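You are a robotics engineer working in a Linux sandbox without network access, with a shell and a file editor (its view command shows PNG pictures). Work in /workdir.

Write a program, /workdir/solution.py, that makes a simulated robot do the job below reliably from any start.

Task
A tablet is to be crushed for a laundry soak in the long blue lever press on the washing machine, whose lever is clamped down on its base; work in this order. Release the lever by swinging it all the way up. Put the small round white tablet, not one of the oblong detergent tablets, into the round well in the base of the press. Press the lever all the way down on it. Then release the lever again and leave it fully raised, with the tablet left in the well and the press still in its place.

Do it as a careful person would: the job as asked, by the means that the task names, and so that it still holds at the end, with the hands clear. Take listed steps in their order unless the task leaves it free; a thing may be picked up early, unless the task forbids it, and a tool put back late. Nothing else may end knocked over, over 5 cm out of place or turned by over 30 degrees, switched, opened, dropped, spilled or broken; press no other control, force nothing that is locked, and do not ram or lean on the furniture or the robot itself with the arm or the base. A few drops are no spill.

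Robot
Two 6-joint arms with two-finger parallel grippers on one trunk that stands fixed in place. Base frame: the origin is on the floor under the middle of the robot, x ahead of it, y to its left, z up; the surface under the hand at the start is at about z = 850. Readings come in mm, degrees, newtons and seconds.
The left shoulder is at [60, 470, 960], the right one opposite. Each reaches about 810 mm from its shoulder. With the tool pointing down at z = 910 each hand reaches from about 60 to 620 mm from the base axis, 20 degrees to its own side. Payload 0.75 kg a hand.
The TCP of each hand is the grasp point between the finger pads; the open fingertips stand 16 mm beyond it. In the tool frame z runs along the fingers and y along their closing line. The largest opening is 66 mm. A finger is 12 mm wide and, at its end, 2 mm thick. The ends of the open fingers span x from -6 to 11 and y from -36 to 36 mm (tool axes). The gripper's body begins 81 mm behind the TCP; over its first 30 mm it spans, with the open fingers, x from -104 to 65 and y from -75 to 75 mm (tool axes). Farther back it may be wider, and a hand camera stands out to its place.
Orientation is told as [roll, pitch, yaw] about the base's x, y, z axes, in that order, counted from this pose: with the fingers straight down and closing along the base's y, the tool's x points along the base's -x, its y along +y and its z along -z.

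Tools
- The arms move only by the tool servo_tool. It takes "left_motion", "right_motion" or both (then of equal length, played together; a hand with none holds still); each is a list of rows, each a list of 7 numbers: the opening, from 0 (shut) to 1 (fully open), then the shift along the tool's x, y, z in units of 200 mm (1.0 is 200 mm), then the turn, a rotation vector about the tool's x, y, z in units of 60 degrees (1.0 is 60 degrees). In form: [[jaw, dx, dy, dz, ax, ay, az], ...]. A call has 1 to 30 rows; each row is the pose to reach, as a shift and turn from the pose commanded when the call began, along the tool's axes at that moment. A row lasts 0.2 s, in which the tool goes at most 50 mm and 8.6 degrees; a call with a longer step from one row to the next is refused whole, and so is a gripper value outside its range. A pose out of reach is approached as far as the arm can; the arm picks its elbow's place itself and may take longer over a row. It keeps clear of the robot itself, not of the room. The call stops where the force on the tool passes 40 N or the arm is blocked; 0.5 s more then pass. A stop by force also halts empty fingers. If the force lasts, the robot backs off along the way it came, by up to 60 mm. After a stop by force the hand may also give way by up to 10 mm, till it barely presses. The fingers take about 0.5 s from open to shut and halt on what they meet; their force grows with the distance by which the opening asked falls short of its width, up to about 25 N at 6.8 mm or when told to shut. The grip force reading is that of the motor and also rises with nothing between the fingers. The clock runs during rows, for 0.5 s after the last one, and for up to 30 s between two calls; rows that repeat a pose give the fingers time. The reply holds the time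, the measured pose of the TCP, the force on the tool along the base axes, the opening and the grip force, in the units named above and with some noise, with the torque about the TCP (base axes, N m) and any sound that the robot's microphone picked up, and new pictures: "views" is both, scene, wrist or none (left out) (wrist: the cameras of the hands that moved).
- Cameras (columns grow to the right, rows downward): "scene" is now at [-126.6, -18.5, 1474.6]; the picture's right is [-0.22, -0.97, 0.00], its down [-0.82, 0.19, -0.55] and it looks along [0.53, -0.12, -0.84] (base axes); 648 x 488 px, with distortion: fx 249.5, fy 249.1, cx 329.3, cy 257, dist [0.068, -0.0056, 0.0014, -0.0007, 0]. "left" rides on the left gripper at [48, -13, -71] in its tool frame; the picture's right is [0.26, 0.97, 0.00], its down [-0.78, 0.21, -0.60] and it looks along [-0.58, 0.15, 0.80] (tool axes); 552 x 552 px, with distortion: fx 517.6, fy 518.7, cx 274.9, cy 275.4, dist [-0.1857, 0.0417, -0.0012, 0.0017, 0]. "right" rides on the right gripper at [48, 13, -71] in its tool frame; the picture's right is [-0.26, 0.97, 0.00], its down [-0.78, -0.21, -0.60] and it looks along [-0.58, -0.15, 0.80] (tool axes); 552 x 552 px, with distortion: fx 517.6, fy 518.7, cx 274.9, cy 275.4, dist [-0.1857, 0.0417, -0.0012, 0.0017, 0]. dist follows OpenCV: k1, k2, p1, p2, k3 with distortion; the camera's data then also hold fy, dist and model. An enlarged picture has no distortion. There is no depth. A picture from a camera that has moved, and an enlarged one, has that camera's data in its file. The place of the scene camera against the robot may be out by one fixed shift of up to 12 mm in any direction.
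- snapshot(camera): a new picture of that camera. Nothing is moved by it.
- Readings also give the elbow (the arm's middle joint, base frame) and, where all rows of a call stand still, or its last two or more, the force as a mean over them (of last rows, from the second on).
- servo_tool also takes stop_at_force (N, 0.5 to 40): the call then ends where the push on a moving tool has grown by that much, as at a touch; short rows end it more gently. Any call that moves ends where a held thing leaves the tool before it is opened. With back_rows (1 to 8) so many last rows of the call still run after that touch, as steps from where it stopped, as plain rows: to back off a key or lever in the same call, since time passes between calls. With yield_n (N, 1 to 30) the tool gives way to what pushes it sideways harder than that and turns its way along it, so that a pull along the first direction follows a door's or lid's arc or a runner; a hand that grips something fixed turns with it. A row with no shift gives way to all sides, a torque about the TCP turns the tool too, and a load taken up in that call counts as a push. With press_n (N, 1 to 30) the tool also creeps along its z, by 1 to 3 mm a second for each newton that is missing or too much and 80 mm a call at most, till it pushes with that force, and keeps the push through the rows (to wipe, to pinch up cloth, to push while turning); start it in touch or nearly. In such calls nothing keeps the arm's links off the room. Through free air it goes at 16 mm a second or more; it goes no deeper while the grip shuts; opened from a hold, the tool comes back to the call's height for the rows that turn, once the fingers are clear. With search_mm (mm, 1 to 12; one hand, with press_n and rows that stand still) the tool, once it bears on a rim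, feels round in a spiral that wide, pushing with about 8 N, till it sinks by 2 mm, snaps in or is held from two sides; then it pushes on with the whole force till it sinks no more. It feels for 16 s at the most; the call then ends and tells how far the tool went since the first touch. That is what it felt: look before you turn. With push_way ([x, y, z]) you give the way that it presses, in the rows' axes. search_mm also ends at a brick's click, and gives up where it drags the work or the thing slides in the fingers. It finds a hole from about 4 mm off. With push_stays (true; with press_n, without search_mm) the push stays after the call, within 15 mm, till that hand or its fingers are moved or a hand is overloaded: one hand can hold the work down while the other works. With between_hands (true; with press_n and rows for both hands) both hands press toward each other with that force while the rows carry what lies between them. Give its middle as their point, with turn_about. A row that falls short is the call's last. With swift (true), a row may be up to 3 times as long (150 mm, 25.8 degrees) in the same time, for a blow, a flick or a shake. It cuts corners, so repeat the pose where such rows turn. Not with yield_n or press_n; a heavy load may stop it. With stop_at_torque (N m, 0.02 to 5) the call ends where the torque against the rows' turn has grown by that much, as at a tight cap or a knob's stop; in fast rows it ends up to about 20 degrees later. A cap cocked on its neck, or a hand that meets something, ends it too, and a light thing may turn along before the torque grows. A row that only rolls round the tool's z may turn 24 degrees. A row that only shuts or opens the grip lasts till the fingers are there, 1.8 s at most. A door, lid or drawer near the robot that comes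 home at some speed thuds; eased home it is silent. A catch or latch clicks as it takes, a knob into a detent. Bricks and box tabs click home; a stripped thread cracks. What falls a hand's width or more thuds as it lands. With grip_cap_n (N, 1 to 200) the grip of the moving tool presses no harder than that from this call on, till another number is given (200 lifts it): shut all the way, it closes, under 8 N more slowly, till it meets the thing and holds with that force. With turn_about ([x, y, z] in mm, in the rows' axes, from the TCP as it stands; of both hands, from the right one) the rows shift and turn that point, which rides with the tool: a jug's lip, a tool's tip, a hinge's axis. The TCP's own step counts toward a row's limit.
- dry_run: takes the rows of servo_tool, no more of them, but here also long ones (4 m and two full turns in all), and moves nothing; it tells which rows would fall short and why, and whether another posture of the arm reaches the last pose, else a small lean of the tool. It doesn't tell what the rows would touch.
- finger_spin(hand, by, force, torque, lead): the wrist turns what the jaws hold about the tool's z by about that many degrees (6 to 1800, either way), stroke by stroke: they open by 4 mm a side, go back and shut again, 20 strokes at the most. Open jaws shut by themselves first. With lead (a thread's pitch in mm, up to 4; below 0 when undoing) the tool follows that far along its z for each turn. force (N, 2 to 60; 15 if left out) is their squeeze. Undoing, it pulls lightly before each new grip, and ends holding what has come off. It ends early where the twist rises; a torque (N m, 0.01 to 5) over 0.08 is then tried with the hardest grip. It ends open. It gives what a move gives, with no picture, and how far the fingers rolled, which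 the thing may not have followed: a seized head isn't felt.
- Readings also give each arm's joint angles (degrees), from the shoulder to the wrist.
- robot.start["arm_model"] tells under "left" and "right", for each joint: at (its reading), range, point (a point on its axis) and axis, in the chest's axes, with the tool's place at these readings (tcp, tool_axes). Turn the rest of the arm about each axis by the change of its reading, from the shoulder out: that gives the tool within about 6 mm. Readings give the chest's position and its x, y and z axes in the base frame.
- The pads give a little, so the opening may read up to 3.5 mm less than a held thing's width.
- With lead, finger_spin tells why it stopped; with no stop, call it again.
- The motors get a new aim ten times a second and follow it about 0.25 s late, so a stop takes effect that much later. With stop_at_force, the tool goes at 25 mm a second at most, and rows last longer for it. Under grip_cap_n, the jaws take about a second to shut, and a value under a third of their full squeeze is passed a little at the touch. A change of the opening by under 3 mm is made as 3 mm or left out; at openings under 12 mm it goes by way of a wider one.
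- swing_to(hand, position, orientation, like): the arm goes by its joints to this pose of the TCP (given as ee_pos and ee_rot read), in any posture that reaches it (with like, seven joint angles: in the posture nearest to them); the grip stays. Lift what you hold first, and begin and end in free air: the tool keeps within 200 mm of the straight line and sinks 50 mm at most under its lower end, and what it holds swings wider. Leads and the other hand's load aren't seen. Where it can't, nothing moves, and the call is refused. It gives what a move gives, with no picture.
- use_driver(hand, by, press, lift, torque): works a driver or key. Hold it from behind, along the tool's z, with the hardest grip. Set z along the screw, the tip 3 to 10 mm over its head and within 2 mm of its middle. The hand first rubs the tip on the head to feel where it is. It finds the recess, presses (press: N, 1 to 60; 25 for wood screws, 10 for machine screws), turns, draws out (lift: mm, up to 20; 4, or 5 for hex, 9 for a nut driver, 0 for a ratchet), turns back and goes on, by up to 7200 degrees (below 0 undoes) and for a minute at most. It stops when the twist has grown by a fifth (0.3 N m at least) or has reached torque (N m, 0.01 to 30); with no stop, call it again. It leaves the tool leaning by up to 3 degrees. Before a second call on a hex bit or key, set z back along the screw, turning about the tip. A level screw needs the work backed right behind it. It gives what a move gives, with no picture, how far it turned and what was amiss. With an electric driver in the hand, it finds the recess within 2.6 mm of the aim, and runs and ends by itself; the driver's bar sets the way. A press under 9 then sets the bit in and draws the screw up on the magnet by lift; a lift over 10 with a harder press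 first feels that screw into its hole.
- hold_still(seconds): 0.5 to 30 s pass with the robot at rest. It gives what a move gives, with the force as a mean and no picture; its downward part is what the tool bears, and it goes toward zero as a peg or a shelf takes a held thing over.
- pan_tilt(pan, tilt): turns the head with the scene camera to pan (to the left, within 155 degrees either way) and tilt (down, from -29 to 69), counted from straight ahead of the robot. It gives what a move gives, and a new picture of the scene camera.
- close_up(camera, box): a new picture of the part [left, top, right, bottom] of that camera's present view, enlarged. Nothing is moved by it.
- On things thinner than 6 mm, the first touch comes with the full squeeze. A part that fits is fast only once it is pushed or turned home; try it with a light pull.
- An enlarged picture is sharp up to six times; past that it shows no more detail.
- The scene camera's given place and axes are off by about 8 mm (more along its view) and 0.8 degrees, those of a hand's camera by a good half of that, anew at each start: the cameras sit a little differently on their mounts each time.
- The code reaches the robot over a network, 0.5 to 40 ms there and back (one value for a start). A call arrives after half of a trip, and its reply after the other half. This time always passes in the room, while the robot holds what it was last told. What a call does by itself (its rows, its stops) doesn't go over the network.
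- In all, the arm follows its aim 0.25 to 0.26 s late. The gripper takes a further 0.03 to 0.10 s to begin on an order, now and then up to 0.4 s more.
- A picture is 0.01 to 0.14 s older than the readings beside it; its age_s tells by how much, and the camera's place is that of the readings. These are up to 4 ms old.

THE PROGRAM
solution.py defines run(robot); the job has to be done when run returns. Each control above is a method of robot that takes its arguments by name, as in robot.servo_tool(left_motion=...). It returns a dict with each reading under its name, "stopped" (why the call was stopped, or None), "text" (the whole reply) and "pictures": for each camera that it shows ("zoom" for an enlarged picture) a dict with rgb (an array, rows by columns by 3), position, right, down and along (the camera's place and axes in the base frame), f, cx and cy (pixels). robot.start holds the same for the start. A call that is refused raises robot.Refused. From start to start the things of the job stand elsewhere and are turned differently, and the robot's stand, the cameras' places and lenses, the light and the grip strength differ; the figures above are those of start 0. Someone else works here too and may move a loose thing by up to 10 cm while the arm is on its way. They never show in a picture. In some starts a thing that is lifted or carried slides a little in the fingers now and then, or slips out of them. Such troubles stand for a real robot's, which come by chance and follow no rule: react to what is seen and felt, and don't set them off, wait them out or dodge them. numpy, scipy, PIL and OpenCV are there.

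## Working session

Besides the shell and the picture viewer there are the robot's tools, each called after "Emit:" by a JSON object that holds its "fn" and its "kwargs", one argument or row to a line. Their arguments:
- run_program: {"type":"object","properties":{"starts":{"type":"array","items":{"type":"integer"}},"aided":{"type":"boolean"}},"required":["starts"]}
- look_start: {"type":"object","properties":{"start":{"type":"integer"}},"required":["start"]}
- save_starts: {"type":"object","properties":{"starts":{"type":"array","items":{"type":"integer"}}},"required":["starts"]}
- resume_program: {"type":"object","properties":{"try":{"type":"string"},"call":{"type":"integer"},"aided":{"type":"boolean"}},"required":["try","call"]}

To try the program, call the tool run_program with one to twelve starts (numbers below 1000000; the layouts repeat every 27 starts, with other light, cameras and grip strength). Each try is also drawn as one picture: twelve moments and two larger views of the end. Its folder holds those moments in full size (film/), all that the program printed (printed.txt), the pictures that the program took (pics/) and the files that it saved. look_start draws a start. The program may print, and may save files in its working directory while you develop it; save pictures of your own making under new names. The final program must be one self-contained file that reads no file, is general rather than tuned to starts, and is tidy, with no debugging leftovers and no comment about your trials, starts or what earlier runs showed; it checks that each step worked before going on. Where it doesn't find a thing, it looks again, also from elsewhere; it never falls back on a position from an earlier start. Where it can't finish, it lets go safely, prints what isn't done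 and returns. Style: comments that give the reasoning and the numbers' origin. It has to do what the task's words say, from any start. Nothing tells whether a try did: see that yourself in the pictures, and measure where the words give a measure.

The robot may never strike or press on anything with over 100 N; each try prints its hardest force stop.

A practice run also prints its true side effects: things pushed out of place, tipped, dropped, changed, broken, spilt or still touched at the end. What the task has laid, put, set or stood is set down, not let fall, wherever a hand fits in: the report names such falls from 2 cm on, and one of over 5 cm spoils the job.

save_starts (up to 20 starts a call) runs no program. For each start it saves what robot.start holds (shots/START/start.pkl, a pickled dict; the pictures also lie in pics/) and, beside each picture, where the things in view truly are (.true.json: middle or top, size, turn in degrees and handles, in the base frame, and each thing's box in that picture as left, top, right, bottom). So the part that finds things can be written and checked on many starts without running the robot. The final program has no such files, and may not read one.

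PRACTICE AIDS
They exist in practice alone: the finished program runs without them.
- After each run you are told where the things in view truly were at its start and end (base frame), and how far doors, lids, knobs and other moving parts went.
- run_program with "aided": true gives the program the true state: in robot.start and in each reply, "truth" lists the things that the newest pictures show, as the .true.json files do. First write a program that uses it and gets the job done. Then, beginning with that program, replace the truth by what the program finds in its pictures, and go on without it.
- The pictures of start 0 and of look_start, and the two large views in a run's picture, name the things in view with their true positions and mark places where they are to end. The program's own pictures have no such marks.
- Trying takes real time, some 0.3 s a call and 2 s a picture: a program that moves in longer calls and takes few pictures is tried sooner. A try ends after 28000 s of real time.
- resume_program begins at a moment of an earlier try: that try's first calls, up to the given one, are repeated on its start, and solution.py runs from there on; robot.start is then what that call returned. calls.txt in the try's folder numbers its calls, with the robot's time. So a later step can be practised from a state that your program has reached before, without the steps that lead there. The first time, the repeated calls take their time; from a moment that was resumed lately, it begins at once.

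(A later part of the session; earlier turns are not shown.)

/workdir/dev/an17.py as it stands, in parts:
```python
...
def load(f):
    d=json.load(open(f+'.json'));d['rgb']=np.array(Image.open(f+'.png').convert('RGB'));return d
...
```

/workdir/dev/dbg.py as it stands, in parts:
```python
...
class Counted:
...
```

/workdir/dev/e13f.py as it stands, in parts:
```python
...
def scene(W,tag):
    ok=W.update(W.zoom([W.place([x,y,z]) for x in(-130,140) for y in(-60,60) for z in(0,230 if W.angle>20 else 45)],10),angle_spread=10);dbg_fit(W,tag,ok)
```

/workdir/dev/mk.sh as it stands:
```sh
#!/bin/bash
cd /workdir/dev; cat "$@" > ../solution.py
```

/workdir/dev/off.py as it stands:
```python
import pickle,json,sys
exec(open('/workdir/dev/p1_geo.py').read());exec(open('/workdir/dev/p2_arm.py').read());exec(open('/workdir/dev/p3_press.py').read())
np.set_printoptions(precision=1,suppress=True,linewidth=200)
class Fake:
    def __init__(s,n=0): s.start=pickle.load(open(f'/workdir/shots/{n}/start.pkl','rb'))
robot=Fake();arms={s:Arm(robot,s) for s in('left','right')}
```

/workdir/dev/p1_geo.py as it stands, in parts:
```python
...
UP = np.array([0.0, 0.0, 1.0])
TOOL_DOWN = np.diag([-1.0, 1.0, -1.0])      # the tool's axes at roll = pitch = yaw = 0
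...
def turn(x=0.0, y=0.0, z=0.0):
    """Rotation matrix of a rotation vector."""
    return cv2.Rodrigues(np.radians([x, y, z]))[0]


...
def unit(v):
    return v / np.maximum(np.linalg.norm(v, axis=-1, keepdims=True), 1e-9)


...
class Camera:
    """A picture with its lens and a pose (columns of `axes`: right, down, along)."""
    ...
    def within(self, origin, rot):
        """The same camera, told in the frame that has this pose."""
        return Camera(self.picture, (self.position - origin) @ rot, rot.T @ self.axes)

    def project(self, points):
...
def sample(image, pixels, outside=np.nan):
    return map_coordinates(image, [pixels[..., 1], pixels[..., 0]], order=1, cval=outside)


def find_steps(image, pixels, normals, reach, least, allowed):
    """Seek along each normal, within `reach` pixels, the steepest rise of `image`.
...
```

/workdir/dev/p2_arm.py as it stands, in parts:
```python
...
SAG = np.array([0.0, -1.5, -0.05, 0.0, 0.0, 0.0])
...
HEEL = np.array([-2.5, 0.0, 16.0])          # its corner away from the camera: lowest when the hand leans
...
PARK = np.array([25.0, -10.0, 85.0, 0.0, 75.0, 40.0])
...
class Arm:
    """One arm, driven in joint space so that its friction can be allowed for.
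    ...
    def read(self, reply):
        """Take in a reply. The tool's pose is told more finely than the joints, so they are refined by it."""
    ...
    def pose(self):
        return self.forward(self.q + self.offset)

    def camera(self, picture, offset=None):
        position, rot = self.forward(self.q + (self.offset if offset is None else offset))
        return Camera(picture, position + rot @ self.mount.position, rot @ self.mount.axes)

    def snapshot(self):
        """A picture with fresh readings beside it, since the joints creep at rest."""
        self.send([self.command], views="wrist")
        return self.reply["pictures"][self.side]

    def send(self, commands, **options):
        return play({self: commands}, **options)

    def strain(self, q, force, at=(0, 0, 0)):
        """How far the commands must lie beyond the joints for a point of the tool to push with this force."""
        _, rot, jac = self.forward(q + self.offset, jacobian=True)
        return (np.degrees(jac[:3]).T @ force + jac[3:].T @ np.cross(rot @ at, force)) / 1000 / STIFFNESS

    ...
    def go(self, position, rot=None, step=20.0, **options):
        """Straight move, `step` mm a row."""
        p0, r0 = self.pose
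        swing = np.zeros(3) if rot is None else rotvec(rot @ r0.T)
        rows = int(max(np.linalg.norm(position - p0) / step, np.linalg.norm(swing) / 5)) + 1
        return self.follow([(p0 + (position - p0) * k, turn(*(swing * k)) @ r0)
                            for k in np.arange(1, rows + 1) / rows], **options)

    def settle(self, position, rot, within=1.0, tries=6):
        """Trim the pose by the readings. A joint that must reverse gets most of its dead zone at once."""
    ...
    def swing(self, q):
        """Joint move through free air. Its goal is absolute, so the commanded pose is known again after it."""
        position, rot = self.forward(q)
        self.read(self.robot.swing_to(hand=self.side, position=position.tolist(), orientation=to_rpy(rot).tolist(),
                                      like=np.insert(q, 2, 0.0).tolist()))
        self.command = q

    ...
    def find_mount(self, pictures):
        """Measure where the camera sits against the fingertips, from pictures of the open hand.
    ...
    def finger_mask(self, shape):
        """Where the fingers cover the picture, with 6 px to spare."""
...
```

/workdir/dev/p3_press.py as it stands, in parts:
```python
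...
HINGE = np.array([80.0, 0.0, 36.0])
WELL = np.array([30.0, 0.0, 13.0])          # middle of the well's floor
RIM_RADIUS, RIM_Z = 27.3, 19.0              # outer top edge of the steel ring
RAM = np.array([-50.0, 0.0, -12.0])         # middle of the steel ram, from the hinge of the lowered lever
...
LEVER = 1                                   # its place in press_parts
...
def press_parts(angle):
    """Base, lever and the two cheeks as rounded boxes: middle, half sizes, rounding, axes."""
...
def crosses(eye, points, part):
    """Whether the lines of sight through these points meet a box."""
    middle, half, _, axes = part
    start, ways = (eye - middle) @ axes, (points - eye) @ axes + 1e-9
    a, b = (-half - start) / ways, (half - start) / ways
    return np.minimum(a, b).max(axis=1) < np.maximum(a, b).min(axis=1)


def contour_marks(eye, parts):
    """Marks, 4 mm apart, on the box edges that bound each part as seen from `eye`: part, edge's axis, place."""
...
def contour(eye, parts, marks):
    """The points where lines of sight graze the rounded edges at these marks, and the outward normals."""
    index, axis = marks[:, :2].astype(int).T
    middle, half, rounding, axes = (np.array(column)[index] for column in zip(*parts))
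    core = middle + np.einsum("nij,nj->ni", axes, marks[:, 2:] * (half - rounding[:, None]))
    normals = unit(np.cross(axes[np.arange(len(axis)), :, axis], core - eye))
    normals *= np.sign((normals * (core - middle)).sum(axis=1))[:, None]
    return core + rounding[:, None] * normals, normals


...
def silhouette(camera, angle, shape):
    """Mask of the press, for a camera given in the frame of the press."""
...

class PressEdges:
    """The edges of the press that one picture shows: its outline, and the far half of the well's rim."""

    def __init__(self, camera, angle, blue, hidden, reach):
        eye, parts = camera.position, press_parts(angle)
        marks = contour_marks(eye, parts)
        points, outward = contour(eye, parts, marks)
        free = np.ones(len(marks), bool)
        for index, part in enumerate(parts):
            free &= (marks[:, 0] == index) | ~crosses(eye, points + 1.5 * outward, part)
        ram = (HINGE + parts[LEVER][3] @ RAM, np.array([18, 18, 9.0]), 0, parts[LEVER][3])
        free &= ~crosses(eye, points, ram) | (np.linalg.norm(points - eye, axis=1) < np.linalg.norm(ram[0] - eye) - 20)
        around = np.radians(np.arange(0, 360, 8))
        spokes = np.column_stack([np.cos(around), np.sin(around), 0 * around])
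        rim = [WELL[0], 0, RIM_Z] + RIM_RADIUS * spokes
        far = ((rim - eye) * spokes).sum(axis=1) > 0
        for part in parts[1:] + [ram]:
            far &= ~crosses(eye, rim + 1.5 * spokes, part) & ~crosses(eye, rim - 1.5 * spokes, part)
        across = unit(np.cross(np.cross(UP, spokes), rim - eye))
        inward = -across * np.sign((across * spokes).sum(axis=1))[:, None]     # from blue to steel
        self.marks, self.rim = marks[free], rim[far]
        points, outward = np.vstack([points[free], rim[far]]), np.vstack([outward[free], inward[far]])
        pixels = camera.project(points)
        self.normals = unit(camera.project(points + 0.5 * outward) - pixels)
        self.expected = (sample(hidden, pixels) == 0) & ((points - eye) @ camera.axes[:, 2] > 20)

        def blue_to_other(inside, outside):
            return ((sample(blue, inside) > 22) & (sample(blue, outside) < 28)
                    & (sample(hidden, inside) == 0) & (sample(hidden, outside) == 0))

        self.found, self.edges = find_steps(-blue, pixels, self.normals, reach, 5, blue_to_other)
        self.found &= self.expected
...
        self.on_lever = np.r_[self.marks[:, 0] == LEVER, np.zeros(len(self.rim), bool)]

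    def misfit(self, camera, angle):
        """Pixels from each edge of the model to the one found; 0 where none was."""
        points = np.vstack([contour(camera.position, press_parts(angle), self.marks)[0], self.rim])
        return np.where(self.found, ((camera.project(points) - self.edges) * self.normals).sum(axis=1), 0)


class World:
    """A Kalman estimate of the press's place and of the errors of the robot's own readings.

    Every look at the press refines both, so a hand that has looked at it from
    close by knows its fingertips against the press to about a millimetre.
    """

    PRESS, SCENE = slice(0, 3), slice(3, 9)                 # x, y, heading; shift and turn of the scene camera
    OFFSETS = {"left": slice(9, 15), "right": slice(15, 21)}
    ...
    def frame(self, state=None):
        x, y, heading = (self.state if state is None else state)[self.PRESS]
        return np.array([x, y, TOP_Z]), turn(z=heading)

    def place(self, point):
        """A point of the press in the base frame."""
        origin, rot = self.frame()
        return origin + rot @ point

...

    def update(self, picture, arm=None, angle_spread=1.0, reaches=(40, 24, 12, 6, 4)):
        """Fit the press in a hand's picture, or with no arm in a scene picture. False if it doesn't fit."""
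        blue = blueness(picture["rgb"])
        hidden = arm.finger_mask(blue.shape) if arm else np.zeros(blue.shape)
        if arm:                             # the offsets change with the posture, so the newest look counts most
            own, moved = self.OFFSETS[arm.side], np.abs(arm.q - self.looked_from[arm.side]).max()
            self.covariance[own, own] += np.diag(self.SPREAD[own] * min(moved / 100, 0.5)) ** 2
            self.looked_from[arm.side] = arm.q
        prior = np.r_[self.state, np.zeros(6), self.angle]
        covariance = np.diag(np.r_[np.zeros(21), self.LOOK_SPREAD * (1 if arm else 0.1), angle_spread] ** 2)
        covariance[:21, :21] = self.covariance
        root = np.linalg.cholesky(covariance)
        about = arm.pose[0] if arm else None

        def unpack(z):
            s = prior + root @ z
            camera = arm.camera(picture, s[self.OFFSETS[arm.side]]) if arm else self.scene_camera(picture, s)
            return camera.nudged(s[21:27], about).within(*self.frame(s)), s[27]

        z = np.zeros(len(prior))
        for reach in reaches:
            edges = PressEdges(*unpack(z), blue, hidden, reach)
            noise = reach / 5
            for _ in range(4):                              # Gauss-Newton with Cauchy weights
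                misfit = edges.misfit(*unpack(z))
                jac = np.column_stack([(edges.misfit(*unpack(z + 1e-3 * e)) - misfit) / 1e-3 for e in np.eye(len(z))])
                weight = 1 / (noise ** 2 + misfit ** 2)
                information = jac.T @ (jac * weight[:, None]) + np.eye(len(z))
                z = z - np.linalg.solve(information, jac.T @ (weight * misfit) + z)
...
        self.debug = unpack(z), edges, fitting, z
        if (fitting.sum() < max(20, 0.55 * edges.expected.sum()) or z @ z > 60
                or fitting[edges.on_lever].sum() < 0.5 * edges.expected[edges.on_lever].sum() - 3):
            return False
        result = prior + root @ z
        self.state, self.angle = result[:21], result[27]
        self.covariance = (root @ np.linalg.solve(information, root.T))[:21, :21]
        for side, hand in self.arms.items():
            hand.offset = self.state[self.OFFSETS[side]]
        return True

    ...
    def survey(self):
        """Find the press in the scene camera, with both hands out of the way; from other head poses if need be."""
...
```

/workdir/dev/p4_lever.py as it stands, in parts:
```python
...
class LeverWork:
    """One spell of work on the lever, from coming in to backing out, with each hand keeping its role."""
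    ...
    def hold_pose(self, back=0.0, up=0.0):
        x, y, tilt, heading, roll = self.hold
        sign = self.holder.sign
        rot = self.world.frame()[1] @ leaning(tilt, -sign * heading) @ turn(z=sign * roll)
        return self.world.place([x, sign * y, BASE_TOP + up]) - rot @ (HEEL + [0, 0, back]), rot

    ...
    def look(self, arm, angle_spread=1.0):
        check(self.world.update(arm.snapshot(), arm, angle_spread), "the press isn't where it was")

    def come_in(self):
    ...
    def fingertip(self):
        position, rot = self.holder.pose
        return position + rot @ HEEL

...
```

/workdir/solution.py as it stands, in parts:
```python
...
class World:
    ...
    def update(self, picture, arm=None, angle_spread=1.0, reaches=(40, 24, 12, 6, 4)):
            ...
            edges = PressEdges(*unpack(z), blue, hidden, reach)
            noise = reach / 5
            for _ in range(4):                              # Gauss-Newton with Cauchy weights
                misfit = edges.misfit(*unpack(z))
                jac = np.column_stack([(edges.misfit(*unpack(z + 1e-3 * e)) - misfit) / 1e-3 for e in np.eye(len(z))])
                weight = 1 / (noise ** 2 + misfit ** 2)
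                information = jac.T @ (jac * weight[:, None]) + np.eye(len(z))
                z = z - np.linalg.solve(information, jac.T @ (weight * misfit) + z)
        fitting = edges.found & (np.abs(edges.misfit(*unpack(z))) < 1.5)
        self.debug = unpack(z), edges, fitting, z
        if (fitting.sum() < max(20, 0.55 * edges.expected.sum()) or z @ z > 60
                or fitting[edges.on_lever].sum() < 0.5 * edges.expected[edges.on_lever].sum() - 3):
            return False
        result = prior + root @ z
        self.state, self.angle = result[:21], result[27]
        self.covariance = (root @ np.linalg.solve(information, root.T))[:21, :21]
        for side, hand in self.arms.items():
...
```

```bash
cd /workdir/dev; python3 - <<'E'
s=open('p3_press.py').read()
s=s.replace('''        self.on_lever = np.r_[''','''        # An edge fits within 1.5 px, or from close by within the 0.8 mm to which the model is good.
        self.tolerance = np.maximum(1.5, 0.8 * camera.focal[0] / np.linalg.norm(points - eye, axis=1))
        self.on_lever = np.r_[''')
s=s.replace("(np.abs(edges.misfit(*unpack(z))) < 1.5)","(np.abs(edges.misfit(*unpack(z))) < edges.tolerance)")
open('p3_press.py','w').write(s)
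E
cat > t_look.py <<'E'
exec(open('/workdir/dev/off.py').read())
import glob,time
def redo(f,**kw):
    L=pickle.load(open(f,'rb'));W=World(robot,arms);W.state=L['state'].copy();W.covariance=L['cov'].copy();W.angle=L['angle']
    for s,a in arms.items():a.offset=W.state[W.OFFSETS[s]]
    a=None
    if L['side']:
        a=arms[L['side']];a.q=L['q'];a.width=L['width'];a.mount.position,a.mount.axes=L['mount'];W.looked_from[a.side]=a.q+20
    t=time.time();ok=W.update(L['picture'],a,*L['args'][0],**{**L['args'][1],**kw})
    (cam,ang),e,fit,z=W.debug
    return W,f"{ok} {fit.sum()}/{e.expected.sum()} lev {fit[e.on_lever].sum()}/{e.expected[e.on_lever].sum()} z{z@z:.0f} a{ang:.1f} {W.state[:3]} {time.time()-t:.1f}s"
if __name__=='__main__':
  for f in sorted(glob.glob('/workdir/runs/031_start[0246]/look_*.pkl')):
    print(f[14:],redo(f)[1],'|',redo(f,reaches=(90,60,40,24,12,6,4))[1])
E
python3 t_look.py
```

```text
031_start0/look_01.pkl True 168/168 lev 11/11 z6 a-0.5 [403.9  -3.3  -0.4] 0.2s | True 168/168 lev 11/11 z6 a-0.5 [403.9  -3.3  -0.4] 0.2s
031_start0/look_02.pkl True 152/159 lev 19/19 z4 a0.6 [399.3  -9.6   0.1] 0.2s | True 152/159 lev 19/19 z4 a0.6 [399.3  -9.6   0.1] 0.3s
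031_start0/look_03.pkl True 159/172 lev 33/45 z9 a1.0 [400.6  -8.2  -0.4] 0.2s | True 159/172 lev 33/45 z9 a1.0 [400.6  -8.2  -0.4] 0.3s
031_start0/look_04.pkl True 113/113 lev 39/39 z5 a0.2 [399.   -7.1  -0.3] 0.2s | True 113/113 lev 39/39 z5 a0.2 [399.   -7.1  -0.3] 0.3s
031_start0/look_05.pkl True 96/100 lev 37/41 z1 a0.3 [398.8  -7.3  -0.3] 0.3s | True 96/100 lev 37/41 z1 a0.3 [398.8  -7.3  -0.3] 0.3s
031_start0/look_06.pkl True 113/191 lev 61/82 z1 a9.5 [399.4  -6.8   0.7] 0.2s | True 113/191 lev 61/82 z1 a9.5 [399.4  -6.8   0.7] 0.3s
031_start0/look_07.pkl True 94/149 lev 34/69 z2 a17.6 [399.5  -6.1   1.1] 0.2s | True 94/149 lev 34/69 z2 a17.6 [399.5  -6.1   1.1] 0.3s
031_start2/look_01.pkl True 167/170 lev 13/13 z7 a-0.6 [434.8  26.    0.6] 0.2s | True 167/170 lev 13/13 z7 a-0.6 [434.8  26.    0.6] 0.2s
031_start2/look_02.pkl True 171/174 lev 18/18 z2 a-0.2 [433.4  22.9   0.4] 0.2s | True 171/174 lev 18/18 z2 a-0.2 [433.4  22.9   0.4] 0.3s
031_start2/look_03.pkl True 163/174 lev 53/54 z10 a0.1 [435.4  23.8   0.3] 0.2s | True 163/174 lev 53/54 z10 a0.1 [435.4  23.8   0.3] 0.3s
031_start2/look_04.pkl True 115/115 lev 41/41 z3 a0.2 [439.9  17.9  -0.7] 0.2s | True 115/115 lev 41/41 z3 a0.2 [439.9  17.9  -0.7] 0.3s
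031_start2/look_05.pkl True 81/105 lev 39/42 z2 a0.3 [439.2  18.2  -0.6] 0.2s | True 81/105 lev 39/42 z2 a0.3 [439.2  18.2  -0.6] 0.3s
031_start2/look_06.pkl True 127/165 lev 68/70 z3 a6.7 [440.9  17.1   0.5] 0.2s | True 127/165 lev 68/70 z3 a6.7 [440.9  17.1   0.5] 0.3s
031_start2/look_07.pkl False 74/165 lev 17/88 z1 a14.1 [443.   18.9   0.5] 0.2s | False 71/161 lev 15/88 z1 a14.1 [443.   18.9   0.5] 0.3s
031_start4/look_01.pkl True 168/168 lev 11/11 z6 a-0.3 [393.7   8.3   0.7] 0.2s | True 168/168 lev 11/11 z6 a-0.3 [393.7   8.3   0.7] 0.2s
031_start4/look_02.pkl True 174/181 lev 19/20 z2 a-1.0 [396.5  -4.9   0.2] 0.2s | True 173/181 lev 18/20 z2 a-1.0 [396.5  -4.9   0.2] 0.3s
031_start4/look_03.pkl True 162/173 lev 35/45 z9 a0.2 [397.4  -3.2   0.1] 0.2s | True 162/173 lev 35/45 z9 a0.2 [397.4  -3.2   0.1] 0.3s
031_start4/look_04.pkl True 106/107 lev 35/36 z4 a-0.1 [395.1  -6.1  -0.3] 0.2s | True 106/107 lev 35/36 z4 a-0.1 [395.1  -6.1  -0.3] 0.3s
031_start4/look_05.pkl True 101/105 lev 39/42 z1 a0.2 [394.3  -5.4  -0.2] 0.2s | True 101/105 lev 39/42 z1 a0.2 [394.3  -5.4  -0.2] 0.3s
031_start4/look_06.pkl True 135/196 lev 79/82 z11 a9.4 [399.1  -5.1   1.3] 0.2s | True 135/196 lev 79/82 z11 a9.4 [398.8  -5.1   1.3] 0.3s
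031_start4/look_07.pkl True 94/137 lev 32/66 z2 a17.7 [401.6  -4.4   1.2] 0.2s | True 94/137 lev 32/66 z2 a17.7 [401.6  -4.4   1.2] 0.3s
031_start6/look_01.pkl True 168/172 lev 13/13 z8 a-0.2 [441.6  -1.6   0.3] 0.2s | True 168/172 lev 13/13 z8 a-0.2 [441.6  -1.6   0.3] 0.3s
031_start6/look_02.pkl True 171/180 lev 20/20 z2 a0.3 [441.7 -11.9   0.5] 0.2s | True 171/180 lev 20/20 z2 a0.3 [441.7 -11.9   0.5] 0.3s
031_start6/look_03.pkl True 156/165 lev 45/47 z8 a0.2 [443.  -10.9   0.2] 0.2s | True 156/165 lev 45/47 z8 a0.2 [443.  -10.9   0.2] 0.3s
031_start6/look_04.pkl False 45/110 lev 6/36 z7 a0.3 [441.7 -12.1   0. ] 0.2s | False 9/99 lev 4/34 z14 a-0.3 [441.7 -12.1   0. ] 0.3s
```

```bash
cd /workdir/dev; cat > an18.py <<'E'
from t_look import *
from PIL import Image
f='/workdir/runs/031_start6/look_04.pkl'
L=pickle.load(open(f,'rb'));a=arms['left'];a.q=L['q'];a.width=L['width'];a.mount.position,a.mount.axes=L['mount'];print(L['mount'][0],L['state'])
W=World(robot,arms);W.state=L['state'].copy();a.offset=W.state[9:15]
cam=a.camera(L['picture']).within(*W.frame())
m=silhouette(cam,0,(552,552));im=L['picture']['rgb'].copy()
c,_=cv2.findContours(m,cv2.RETR_EXTERNAL,cv2.CHAIN_APPROX_NONE);cv2.drawContours(im,c,-1,(255,0,0),1)
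c,_=cv2.findContours(a.finger_mask((552,552)).astype(np.uint8),cv2.RETR_EXTERNAL,cv2.CHAIN_APPROX_NONE);cv2.drawContours(im,c,-1,(0,255,0),1)
Image.fromarray(im).save('/tmp/a.png')
E
python3 an18.py
```

```text
[ 47.   -7.7 -67.3] [441.7 -12.1   0.   -0.3  -6.6  25.5   0.3   0.7  -0.3   0.    0.    0.    0.    0.    0.    0.6  -0.1   0.1  -0.3   0.2   3. ]
```

View /tmp/a.png

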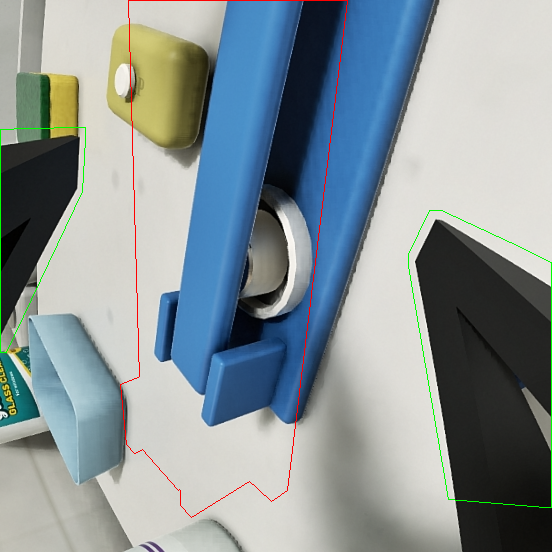

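```bash
cd /workdir/dev; python3 - <<'E'
s=open('p3_press.py').read()
a=s.index('class PressEdges');b=s.index('class World')
s=s[:a]+'''class PressEdges:
    """The edges of the press that a camera should see: its outline, and the far half of the well's rim."""

    def __init__(self, camera, angle, blue, hidden):
        self.blue, self.hidden = blue, hidden
        eye, parts = camera.position, press_parts(angle)
        ram = (HINGE + parts[LEVER][3] @ RAM, np.array([18, 18, 9.0]), 0, parts[LEVER][3])
        marks = contour_marks(eye, parts)
        points, outward, along = contour(eye, parts, marks)
        free = np.abs((along * unit(points - eye)).sum(axis=1)) < 0.98      # not seen end-on
        free &= ~crosses(eye, points, ram) | (np.linalg.norm(points - eye, axis=1) < np.linalg.norm(ram[0] - eye) - 20)
        for index, part in enumerate(parts):
            free &= (marks[:, 0] == index) | ~crosses(eye, points + 1.5 * outward, part)
        around = np.radians(np.arange(0, 360, 8))
        spokes = np.column_stack([np.cos(around), np.sin(around), 0 * around])
        rim = [WELL[0], 0, RIM_Z] + RIM_RADIUS * spokes
        far = ((rim - eye) * spokes).sum(axis=1) > 0
        for part in parts[1:] + [ram]:
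            far &= ~crosses(eye, rim + 1.5 * spokes, part) & ~crosses(eye, rim - 1.5 * spokes, part)
        across = unit(np.cross(np.cross(UP, spokes), rim - eye))
        inward = -across * np.sign((across * spokes).sum(axis=1))[:, None]     # from blue to steel
        self.marks, self.rim = marks[free], rim[far]
        points, outward = np.vstack([points[free], rim[far]]), np.vstack([outward[free], inward[far]])
        self.pixels = camera.project(points)
        self.normals = unit(camera.project(points + 0.5 * outward) - self.pixels)
        self.expected = (sample(hidden, self.pixels) == 0) & ((points - eye) @ camera.axes[:, 2] > 20)
        # An edge fits within 1.5 px, or from close by within the 0.8 mm to which the model is good.
        self.tolerance = np.maximum(1.5, 0.8 * camera.focal[0] / np.linalg.norm(points - eye, axis=1))
        self.on_lever = np.r_[self.marks[:, 0] == LEVER, np.zeros(len(self.rim), bool)]
        self.found, self.edges = self.expected, self.pixels

    def seek(self, reach):
        """Find each edge by itself, within `reach` pixels."""
        def blue_to_other(inside, outside):
            return ((sample(self.blue, inside) > 22) & (sample(self.blue, outside) < 28)
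                    & (sample(self.hidden, inside) == 0) & (sample(self.hidden, outside) == 0))

        found, self.edges = find_steps(-self.blue, self.pixels, self.normals, reach, 5, blue_to_other)
        self.found = found & self.expected

    def seek_whole(self, reach):
        """Shift the outline as a whole to where it best has blue inside and none outside."""
        shifts = np.array(list(product(range(-reach, reach + 1, 8), repeat=2)))
        pixels, normals = self.pixels[self.expected] + shifts[:, None], self.normals[self.expected]
        score = sum((sample(self.blue, pixels - gap * normals) > 40) & (sample(self.blue, pixels + gap * normals) < 28)
                    for gap in (8, 16, 30)).sum(axis=1)
        self.edges = self.pixels + shifts[np.argmax(score - 0.1 * np.linalg.norm(shifts, axis=1))]

    def misfit(self, camera, angle):
        """Pixels from each edge of the model to the one found; 0 where none was."""
        points = np.vstack([contour(camera.position, press_parts(angle), self.marks)[0], self.rim])
        return np.where(self.found, ((camera.project(points) - self.edges) * self.normals).sum(axis=1), 0)


'''+s[b:]
s=s.replace('''    """The points where lines of sight graze the rounded edges at these marks, and the outward normals."""''','''    """The points where lines of sight graze the rounded edges at these marks, outward normals, edge directions."""''')
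s=s.replace('''    normals = unit(np.cross(axes[np.arange(len(axis)), :, axis], core - eye))''','''    along = axes[np.arange(len(axis)), :, axis]
    normals = unit(np.cross(along, core - eye))''').replace("return core + rounding[:, None] * normals, normals\n","return core + rounding[:, None] * normals, normals, along\n")
s=s.replace("def update(self, picture, arm=None, angle_spread=1.0, reaches=(40, 24, 12, 6, 4)):","def update(self, picture, arm=None, angle_spread=1.0):")
s=s.replace('''        hidden = arm.finger_mask(blue.shape) if arm else np.zeros(blue.shape)
''','''        hidden = arm.finger_mask(blue.shape) if arm else np.zeros(blue.shape)
        hidden = np.maximum(hidden, cv2.morphologyEx(((picture["rgb"].max(axis=2) < 70) & (blue < 8)).astype(float),
                                                     cv2.MORPH_OPEN, np.ones((15, 15))))     # the other hand
''')
a=s.index('        z = np.zeros(len(prior))');b=s.index('        result = prior + root @ z')
s=s[:a]+'''        # Before its first look a hand can be 25 mm off, which takes the wide search of the second round.
        for wide in ((), (144, 64)):
            z = np.zeros(len(prior))
            for reach in wide + (40, 24, 12, 6, 4):
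                edges = PressEdges(*unpack(z), blue, hidden)
                if reach in wide:
                    edges.seek_whole(reach)
                else:
                    edges.seek(reach)
                for _ in range(4):                          # Gauss-Newton with Cauchy weights
                    misfit = edges.misfit(*unpack(z))
                    jac = np.array([edges.misfit(*unpack(z + 1e-3 * e)) - misfit for e in np.eye(len(z))]).T / 1e-3
                    weight = 1 / ((reach / 5) ** 2 + misfit ** 2)
                    information = jac.T @ (jac * weight[:, None]) + np.eye(len(z))
                    z = z - np.linalg.solve(information, jac.T @ (weight * misfit) + z)
            fitting = edges.found & (np.abs(edges.misfit(*unpack(z))) < edges.tolerance)
            self.debug = unpack(z), edges, fitting, z
            if (fitting.sum() >= max(20, 0.6 * edges.expected.sum()) and z @ z < 60
                    and fitting[edges.on_lever].sum() >= 0.5 * edges.expected[edges.on_lever].sum() - 3):
                break
        else:
            return False
'''+s[b:]
open('p3_press.py','w').write(s)
s=open('t_look.py').read()
s=s.replace("print(f[14:],redo(f)[1],'|',redo(f,reaches=(90,60,40,24,12,6,4))[1])","print(f[14:],redo(f)[1])").replace("sorted(glob.glob('/workdir/runs/031_start[0246]/look_*.pkl'))","sorted(sum([glob.glob(f'/workdir/runs/{g}') for g in sys.argv[1:]],[]))")
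open('t_look.py','w').write(s)
E
python3 t_look.py '031_start[0246]/look_0[3-7].pkl' '030_start1/look_*'
```

```text
030_start1/look_01.pkl True 169/170 lev 13/13 z6 a-0.4 [438.6 -13.   -0.3] 0.2s
030_start1/look_02.pkl True 158/165 lev 17/18 z1 a-0.6 [436.6 -10.   -0.5] 0.2s
030_start1/look_03.pkl True 136/139 lev 28/28 z21 a0.1 [440.6  -6.1   0.2] 0.2s
030_start1/look_04.pkl True 107/113 lev 36/40 z1 a-0.0 [436.7  -6.4   0.1] 0.2s
030_start1/look_05.pkl True 71/97 lev 34/38 z1 a0.2 [435.7  -5.8   0.2] 0.2s
030_start1/look_06.pkl True 72/76 lev 7/11 z1 a10.7 [436.   -5.5   1.7] 0.2s
030_start1/look_07.pkl True 78/92 lev 7/12 z1 a16.4 [437.7  -4.2   2.6] 0.2s
030_start1/look_08.pkl True 88/96 lev 33/34 z2 a24.5 [439.3  -3.8   2.8] 0.2s
030_start1/look_09.pkl True 64/65 lev 6/6 z1 a24.2 [439.6  -4.1   2.8] 0.2s
030_start1/look_10.pkl True 51/57 lev 0/0 z0 a24.2 [439.4  -4.    2.8] 0.2s
030_start1/look_11.pkl True 60/83 lev 43/65 z0 a32.8 [440.3  -3.6   2.6] 0.2s
030_start1/look_12.pkl True 62/64 lev 62/64 z1 a43.1 [439.7  -1.5   2.8] 0.2s
030_start1/look_13.pkl True 53/55 lev 53/55 z1 a49.6 [437.2  -2.5   3.1] 0.2s
030_start1/look_14.pkl True 45/47 lev 45/47 z2 a55.2 [440.2  -3.1   4. ] 0.2s
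030_start1/look_15.pkl True 56/59 lev 0/0 z1 a54.9 [441.9  -3.5   3.8] 0.2s
030_start1/look_16.pkl True 55/56 lev 0/0 z0 a54.9 [442.   -3.5   3.7] 0.2s
030_start1/look_17.pkl True 38/40 lev 38/40 z4 a63.3 [443.3  -2.6   5.5] 0.2s
030_start1/look_18.pkl True 59/61 lev 0/0 z2 a63.0 [445.3  -2.5   5.2] 0.2s
030_start1/look_19.pkl True 54/60 lev 0/0 z0 a63.0 [446.   -2.4   5.1] 0.2s
030_start1/look_20.pkl True 37/37 lev 37/37 z8 a72.1 [449.7  -0.7   6.9] 0.2s
030_start1/look_21.pkl True 28/32 lev 28/32 z6 a85.0 [442.2   1.5   7.1] 0.2s
030_start1/look_22.pkl True 23/34 lev 23/34 z2 a91.4 [443.1   0.9   6.7] 0.2s
030_start1/look_23.pkl False 2/36 lev 0/0 z35 a91.2 [443.7   0.5   6.6] 0.5s
030_start1/look_24.pkl True 231/233 lev 82/83 z46 a73.9 [501.8 -10.9  23.8] 0.2s
031_start0/look_03.pkl True 131/135 lev 17/21 z9 a1.2 [400.2  -8.5  -0.6] 0.2s
031_start0/look_04.pkl True 113/113 lev 39/39 z5 a0.2 [399.   -7.1  -0.3] 0.2s
031_start0/look_05.pkl True 96/100 lev 37/41 z1 a0.3 [398.8  -7.3  -0.3] 0.2s
031_start0/look_06.pkl True 62/77 lev 3/8 z2 a9.0 [400.8  -6.9   0.7] 0.2s
031_start0/look_07.pkl True 65/79 lev 7/8 z1 a17.8 [402.3  -5.7   1.2] 0.2s
031_start2/look_03.pkl True 128/139 lev 31/32 z10 a0.2 [435.2  23.7   0.3] 0.2s
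031_start2/look_04.pkl True 115/115 lev 41/41 z3 a0.2 [439.9  17.9  -0.7] 0.2s
031_start2/look_05.pkl True 81/105 lev 39/42 z2 a0.3 [439.2  18.2  -0.6] 0.2s
031_start2/look_06.pkl True 70/72 lev 18/19 z2 a6.8 [440.8  17.2   0.6] 0.2s
031_start2/look_07.pkl True 58/72 lev 6/11 z1 a14.1 [443.6  18.6   1.3] 0.2s
031_start4/look_03.pkl True 133/135 lev 21/21 z8 a0.3 [397.1  -3.3   0. ] 0.2s
031_start4/look_04.pkl True 106/107 lev 35/36 z4 a-0.1 [395.1  -6.1  -0.3] 0.2s
031_start4/look_05.pkl True 101/105 lev 39/42 z1 a0.2 [394.3  -5.4  -0.2] 0.2s
031_start4/look_06.pkl True 71/85 lev 3/9 z3 a9.8 [397.1  -5.    0.9] 0.2s
031_start4/look_07.pkl True 66/85 lev 7/8 z2 a18.2 [402.2  -4.5   1.4] 0.2s
031_start6/look_03.pkl True 124/131 lev 25/26 z8 a0.3 [442.6 -11.1   0. ] 0.2s
031_start6/look_04.pkl True 101/102 lev 33/33 z18 a-0.2 [442.8 -17.2  -0.7] 0.5s
```

```bash
cd /workdir/dev; cat > e21.py <<'E'
def run(robot):
    robot=Counted(robot)
    arms={s:Arm(robot,s) for s in('left','right')};W=World(robot,arms)
    for s,a in arms.items():
        a.swing(PARK);a.find_mount([robot.start['pictures'][s],a.snapshot()])
    W.survey()
    job=LeverWork(W,100,17);job.come_in();a,h=job.hand,job.holder
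    job.hold=(-20,28,40,100,40);h.go(*job.hold_pose(80));job.look(h);h.go(*job.hold_pose(42));job.look(h)
    a.opening=0
    Ra=turn(y=-50)@TOOL_DOWN;pa=W.place([-96,0,42])-Ra@HEEL
    a.go(pa+[0,0,30],Ra);a.settle(pa+[0,0,30],Ra);a.go(pa-[0,0,2],Ra,step=5)
    a.send([a.q+SAG+a.strain(a.q,-22*UP,HEEL)]*3);a0=np.array(a.reply['right_ee_pos'])
    h.opening=0;print()
    for t,roll in((40,40),(32,40),(24,40),(40,0),(30,0),(40,80),(32,80),(24,80),(32,-30)):
        job.hold=(-20,28,t,100,roll)
        h.go(*job.hold_pose(back=15,up=10));h.go(*job.hold_pose(up=6),step=10);h.settle(*job.hold_pose(up=6),within=1.5)
        h.go(*job.hold_pose(up=-2),step=4)
        q0=h.q.copy();p0,R=h.pose;t0=job.fingertip();way=-unit(np.cross(UP,p0-h.shoulder))
        print('SPOT',t,roll,'z',round(t0[2]-850,1),end=' ')
        for f in(0,6,9,11,13,15,17,19,21):
            ok=h.send([q0+SAG+h.strain(q0,-27*UP+f*way,HEEL)]*3)
            d=job.fingertip()-t0
            if f==0:d0=d
            print(f'{f}:{(d-d0)@way:.1f}',end=' ')
            if abs((d-d0)@way)>4 or not ok:break
        print(h.force,np.array(h.reply['right_ee_pos'])-a0)
        if t==32 and roll==40:h.snapshot()
        if not ok:break
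        h.send([h.q+SAG]*3);h.go(h.pose[0]+8*UP)
    robot.pan_tilt(pan=120,tilt=0)
E
./mk.sh p1_geo.py p2_arm.py p3_press.py p4_lever.py dbg.py e21.py
```

```text
(no output)
```

Emit:
{"fn": "run_program", "kwargs": {
  "starts": [1]
}}

```text
start 1: the program ran to its end; ended at 56 s after 44 calls; force stops 1, the hardest at 40 N; side effects: crusher lever is still touched; picture: runs/032_start1/film.png
truly, at the start (base frame, mm): crusher lever middle [437.0, -5.0, 885.0], turned to 0.0 degrees (shut -100.0, open 0.0); tablet middle [430.0, -125.0, 879.0], turned 90.0 degrees; pill crusher top [470.0, -5.0, 863.0], turned -90.0 degrees; gall soap bar middle [430.0, -125.0, 863.0], turned 90.0 degrees; button middle [450.0, 95.0, 852.0], turned 90.0 degrees; pill crusher middle [440.0, -5.0, 872.0], turned -90.0 degrees; washing machine program dial middle [299.0, -115.0, 776.0], turned to -0.0 degrees (shut 0.0, open 315.0); washing machine soap drawer middle [390.0, 66.0, 770.0], slid to 0.0 (shut 0.0, open 200.0); dosing cup middle [600.0, 135.0, 880.0], turned 90.0 degrees; tumble dryer start button middle [287.0, 255.0, 760.0], slid to -0.0 (shut 0.0, open 2.0); washing machine power button middle [307.0, -270.0, 760.0], slid to -0.0 (shut 0.0, open 2.0); sponge middle [500.0, -330.0, 866.0]; bottle cap middle [700.0, 15.0, 1063.0], turned -90.0 degrees; cleaning cloth middle [468.0, 352.0, 853.0], its own corners [[579.0, 238.0, 854.0], [584.0, 455.0, 853.0], [364.0, 462.0, 854.0], [359.0, 244.0, 853.0]], 100% lying open
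truly, at the end (base frame, mm): crusher lever middle [424.0, -8.0, 885.0], turned to 0.0 degrees (shut -100.0, open 0.0); tablet middle [430.0, -125.0, 879.0], turned 90.0 degrees; pill crusher top [456.0, -8.0, 863.0], turned -90.0 degrees; pill crusher middle [426.0, -8.0, 872.0], turned -90.0 degrees; button middle [450.0, 95.0, 852.0], turned 90.0 degrees; gall soap bar middle [430.0, -125.0, 863.0], turned 90.0 degrees; dosing cup middle [600.0, 135.0, 880.0], turned 90.0 degrees; laundry liquid bottle middle [700.0, 15.0, 959.0], turned -90.0 degrees; tablet tub middle [720.0, -205.0, 872.0], turned 90.0 degrees; face cloth middle [727.0, 352.0, 853.0], its own corners [[827.0, 249.0, 853.0], [832.0, 446.0, 854.0], [634.0, 452.0, 854.0], [628.0, 255.0, 854.0]], 100% lying open
truly, parts that move: crusher lever turns from -100 (shut) to 0 (open) degrees: 0 at the start, 0 to 0 on the way, 0 at the end; washing machine program dial turns from 0 (shut) to 315 (open) degrees: -0 at the start, -0 to -0 on the way, -0 at the end; washing machine soap drawer slides from 0 (shut) to 200 (open) mm: 0 at the start, 0 to 0 on the way, 0 at the end; tumble dryer start button slides from 0 (shut) to 2 (open) mm: -0 at the start, -0 to -0 on the way, -0 at the end; washing machine power button slides from 0 (shut) to 2 (open) mm: -0 at the start, -0 to -0 on the way, -0 at the end; tumble dryer power button slides from 0 (shut) to 2 (open) mm: -0 at the start, -0 to -0 on the way, -0 at the end; washing machine start button slides from 0 (shut) to 2 (open) mm: -0 at the start, -0 to -0 on the way, -0 at the end; spray bottle trigger turns from 0 (shut) to 20 (open) degrees: -0 at the start, -0 to -0 on the way, -0 at the end
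  1s 170/170 z6 a-0.4 [438.3 -13.2  -0.3];  2r 158/164 z1 a-0.7 [437.   -9.2  -0.5];  3l 55/56 z1 a-0.6 [436.6  -7.6  -0.1];  4l 51/52 z0 a-0.7 [436.2  -6.9  -0. ];
SPOT 40 40 z 10.7 0:0.0 6:0.3 9:0.4 11:0.5 13:1.1 15:12.5 [18.9 -0.8 30.4] [-1.1 -0.8  0.1]
SPOT 32 40 z 11.0 0:0.0 6:0.2 stopped in row 3 (left hand): the force on the tool passed its limit at 40 N (the readings are from after the stop); the commanded pose is now the measured one
9:0.7 [-4.6  4.6  1. ] [-1.1 -0.4  0.4]
```

```bash
cd /workdir/dev; ls ../runs/032_start1/pics | tail -4; cat > an19.py <<'E'
exec(open('/workdir/dev/off.py').read())
from PIL import Image
import glob
f=sorted(glob.glob('/workdir/runs/032_start1/pics/*left.png'))[-1]
im=np.array(Image.open(f).convert('RGB'))
L=pickle.load(open('/workdir/runs/032_start1/look_04.pkl','rb'));a=arms['left'];a.mount.position,a.mount.axes=L['mount'];a.mount=Camera(L['picture'],*L['mount']);a.width=0
im2=L['picture']['rgb'].copy()
for I,w in((im,0),(im2,66)):
  a.width=w
  c,_=cv2.findContours(a.finger_mask((552,552)).astype(np.uint8),cv2.RETR_EXTERNAL,cv2.CHAIN_APPROX_NONE);cv2.drawContours(I,c,-1,(0,255,0),1)
  for s in(1,-1):
    for P,col in (([[7.9,0,16],[11.9,0,-2],[16,0,-15],[20,0,-30]],(255,0,0)),([[7.9,2,16],[11.9,6.7,-2],[16,12,-15],[20,18,-30]],(255,255,0))):
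      for u,v in a.mount.project((np.array(P)+[0,w/2,0])*[1,s,1]): cv2.circle(I,(round(u),round(v)),3,col,-1)
Image.fromarray(np.hstack([im,im2])).save('/tmp/a.png')
E
python3 an19.py
```

```text
051_left.json
051_left.png
052_scene.json
052_scene.png
```

View /tmp/a.png

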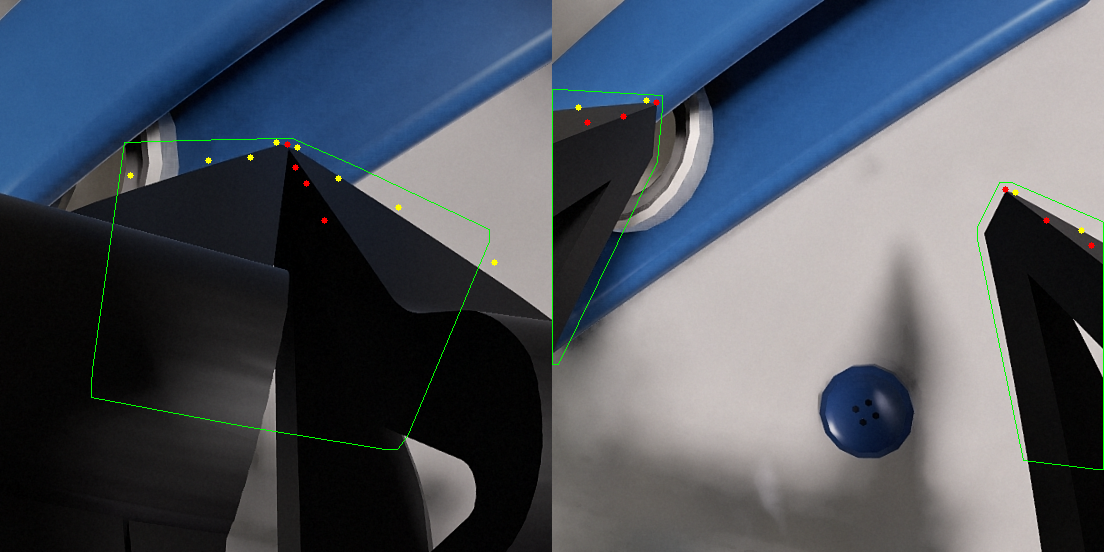

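```bash
cd /workdir; python3 - <<'E'
import glob
from PIL import Image
fs=sorted(glob.glob('runs/030_start1/pics/*scene.png'));print(len(fs))
fs=fs[2:14]
W=Image.new('RGB',(4*400,3*400))
for i,f in enumerate(fs):
    W.paste(Image.open(f).crop((265,200,385,320)).resize((400,400),Image.BICUBIC),(i%4*400,i//4*400))
W.save('/tmp/m.png')
E
```

```text
14
```

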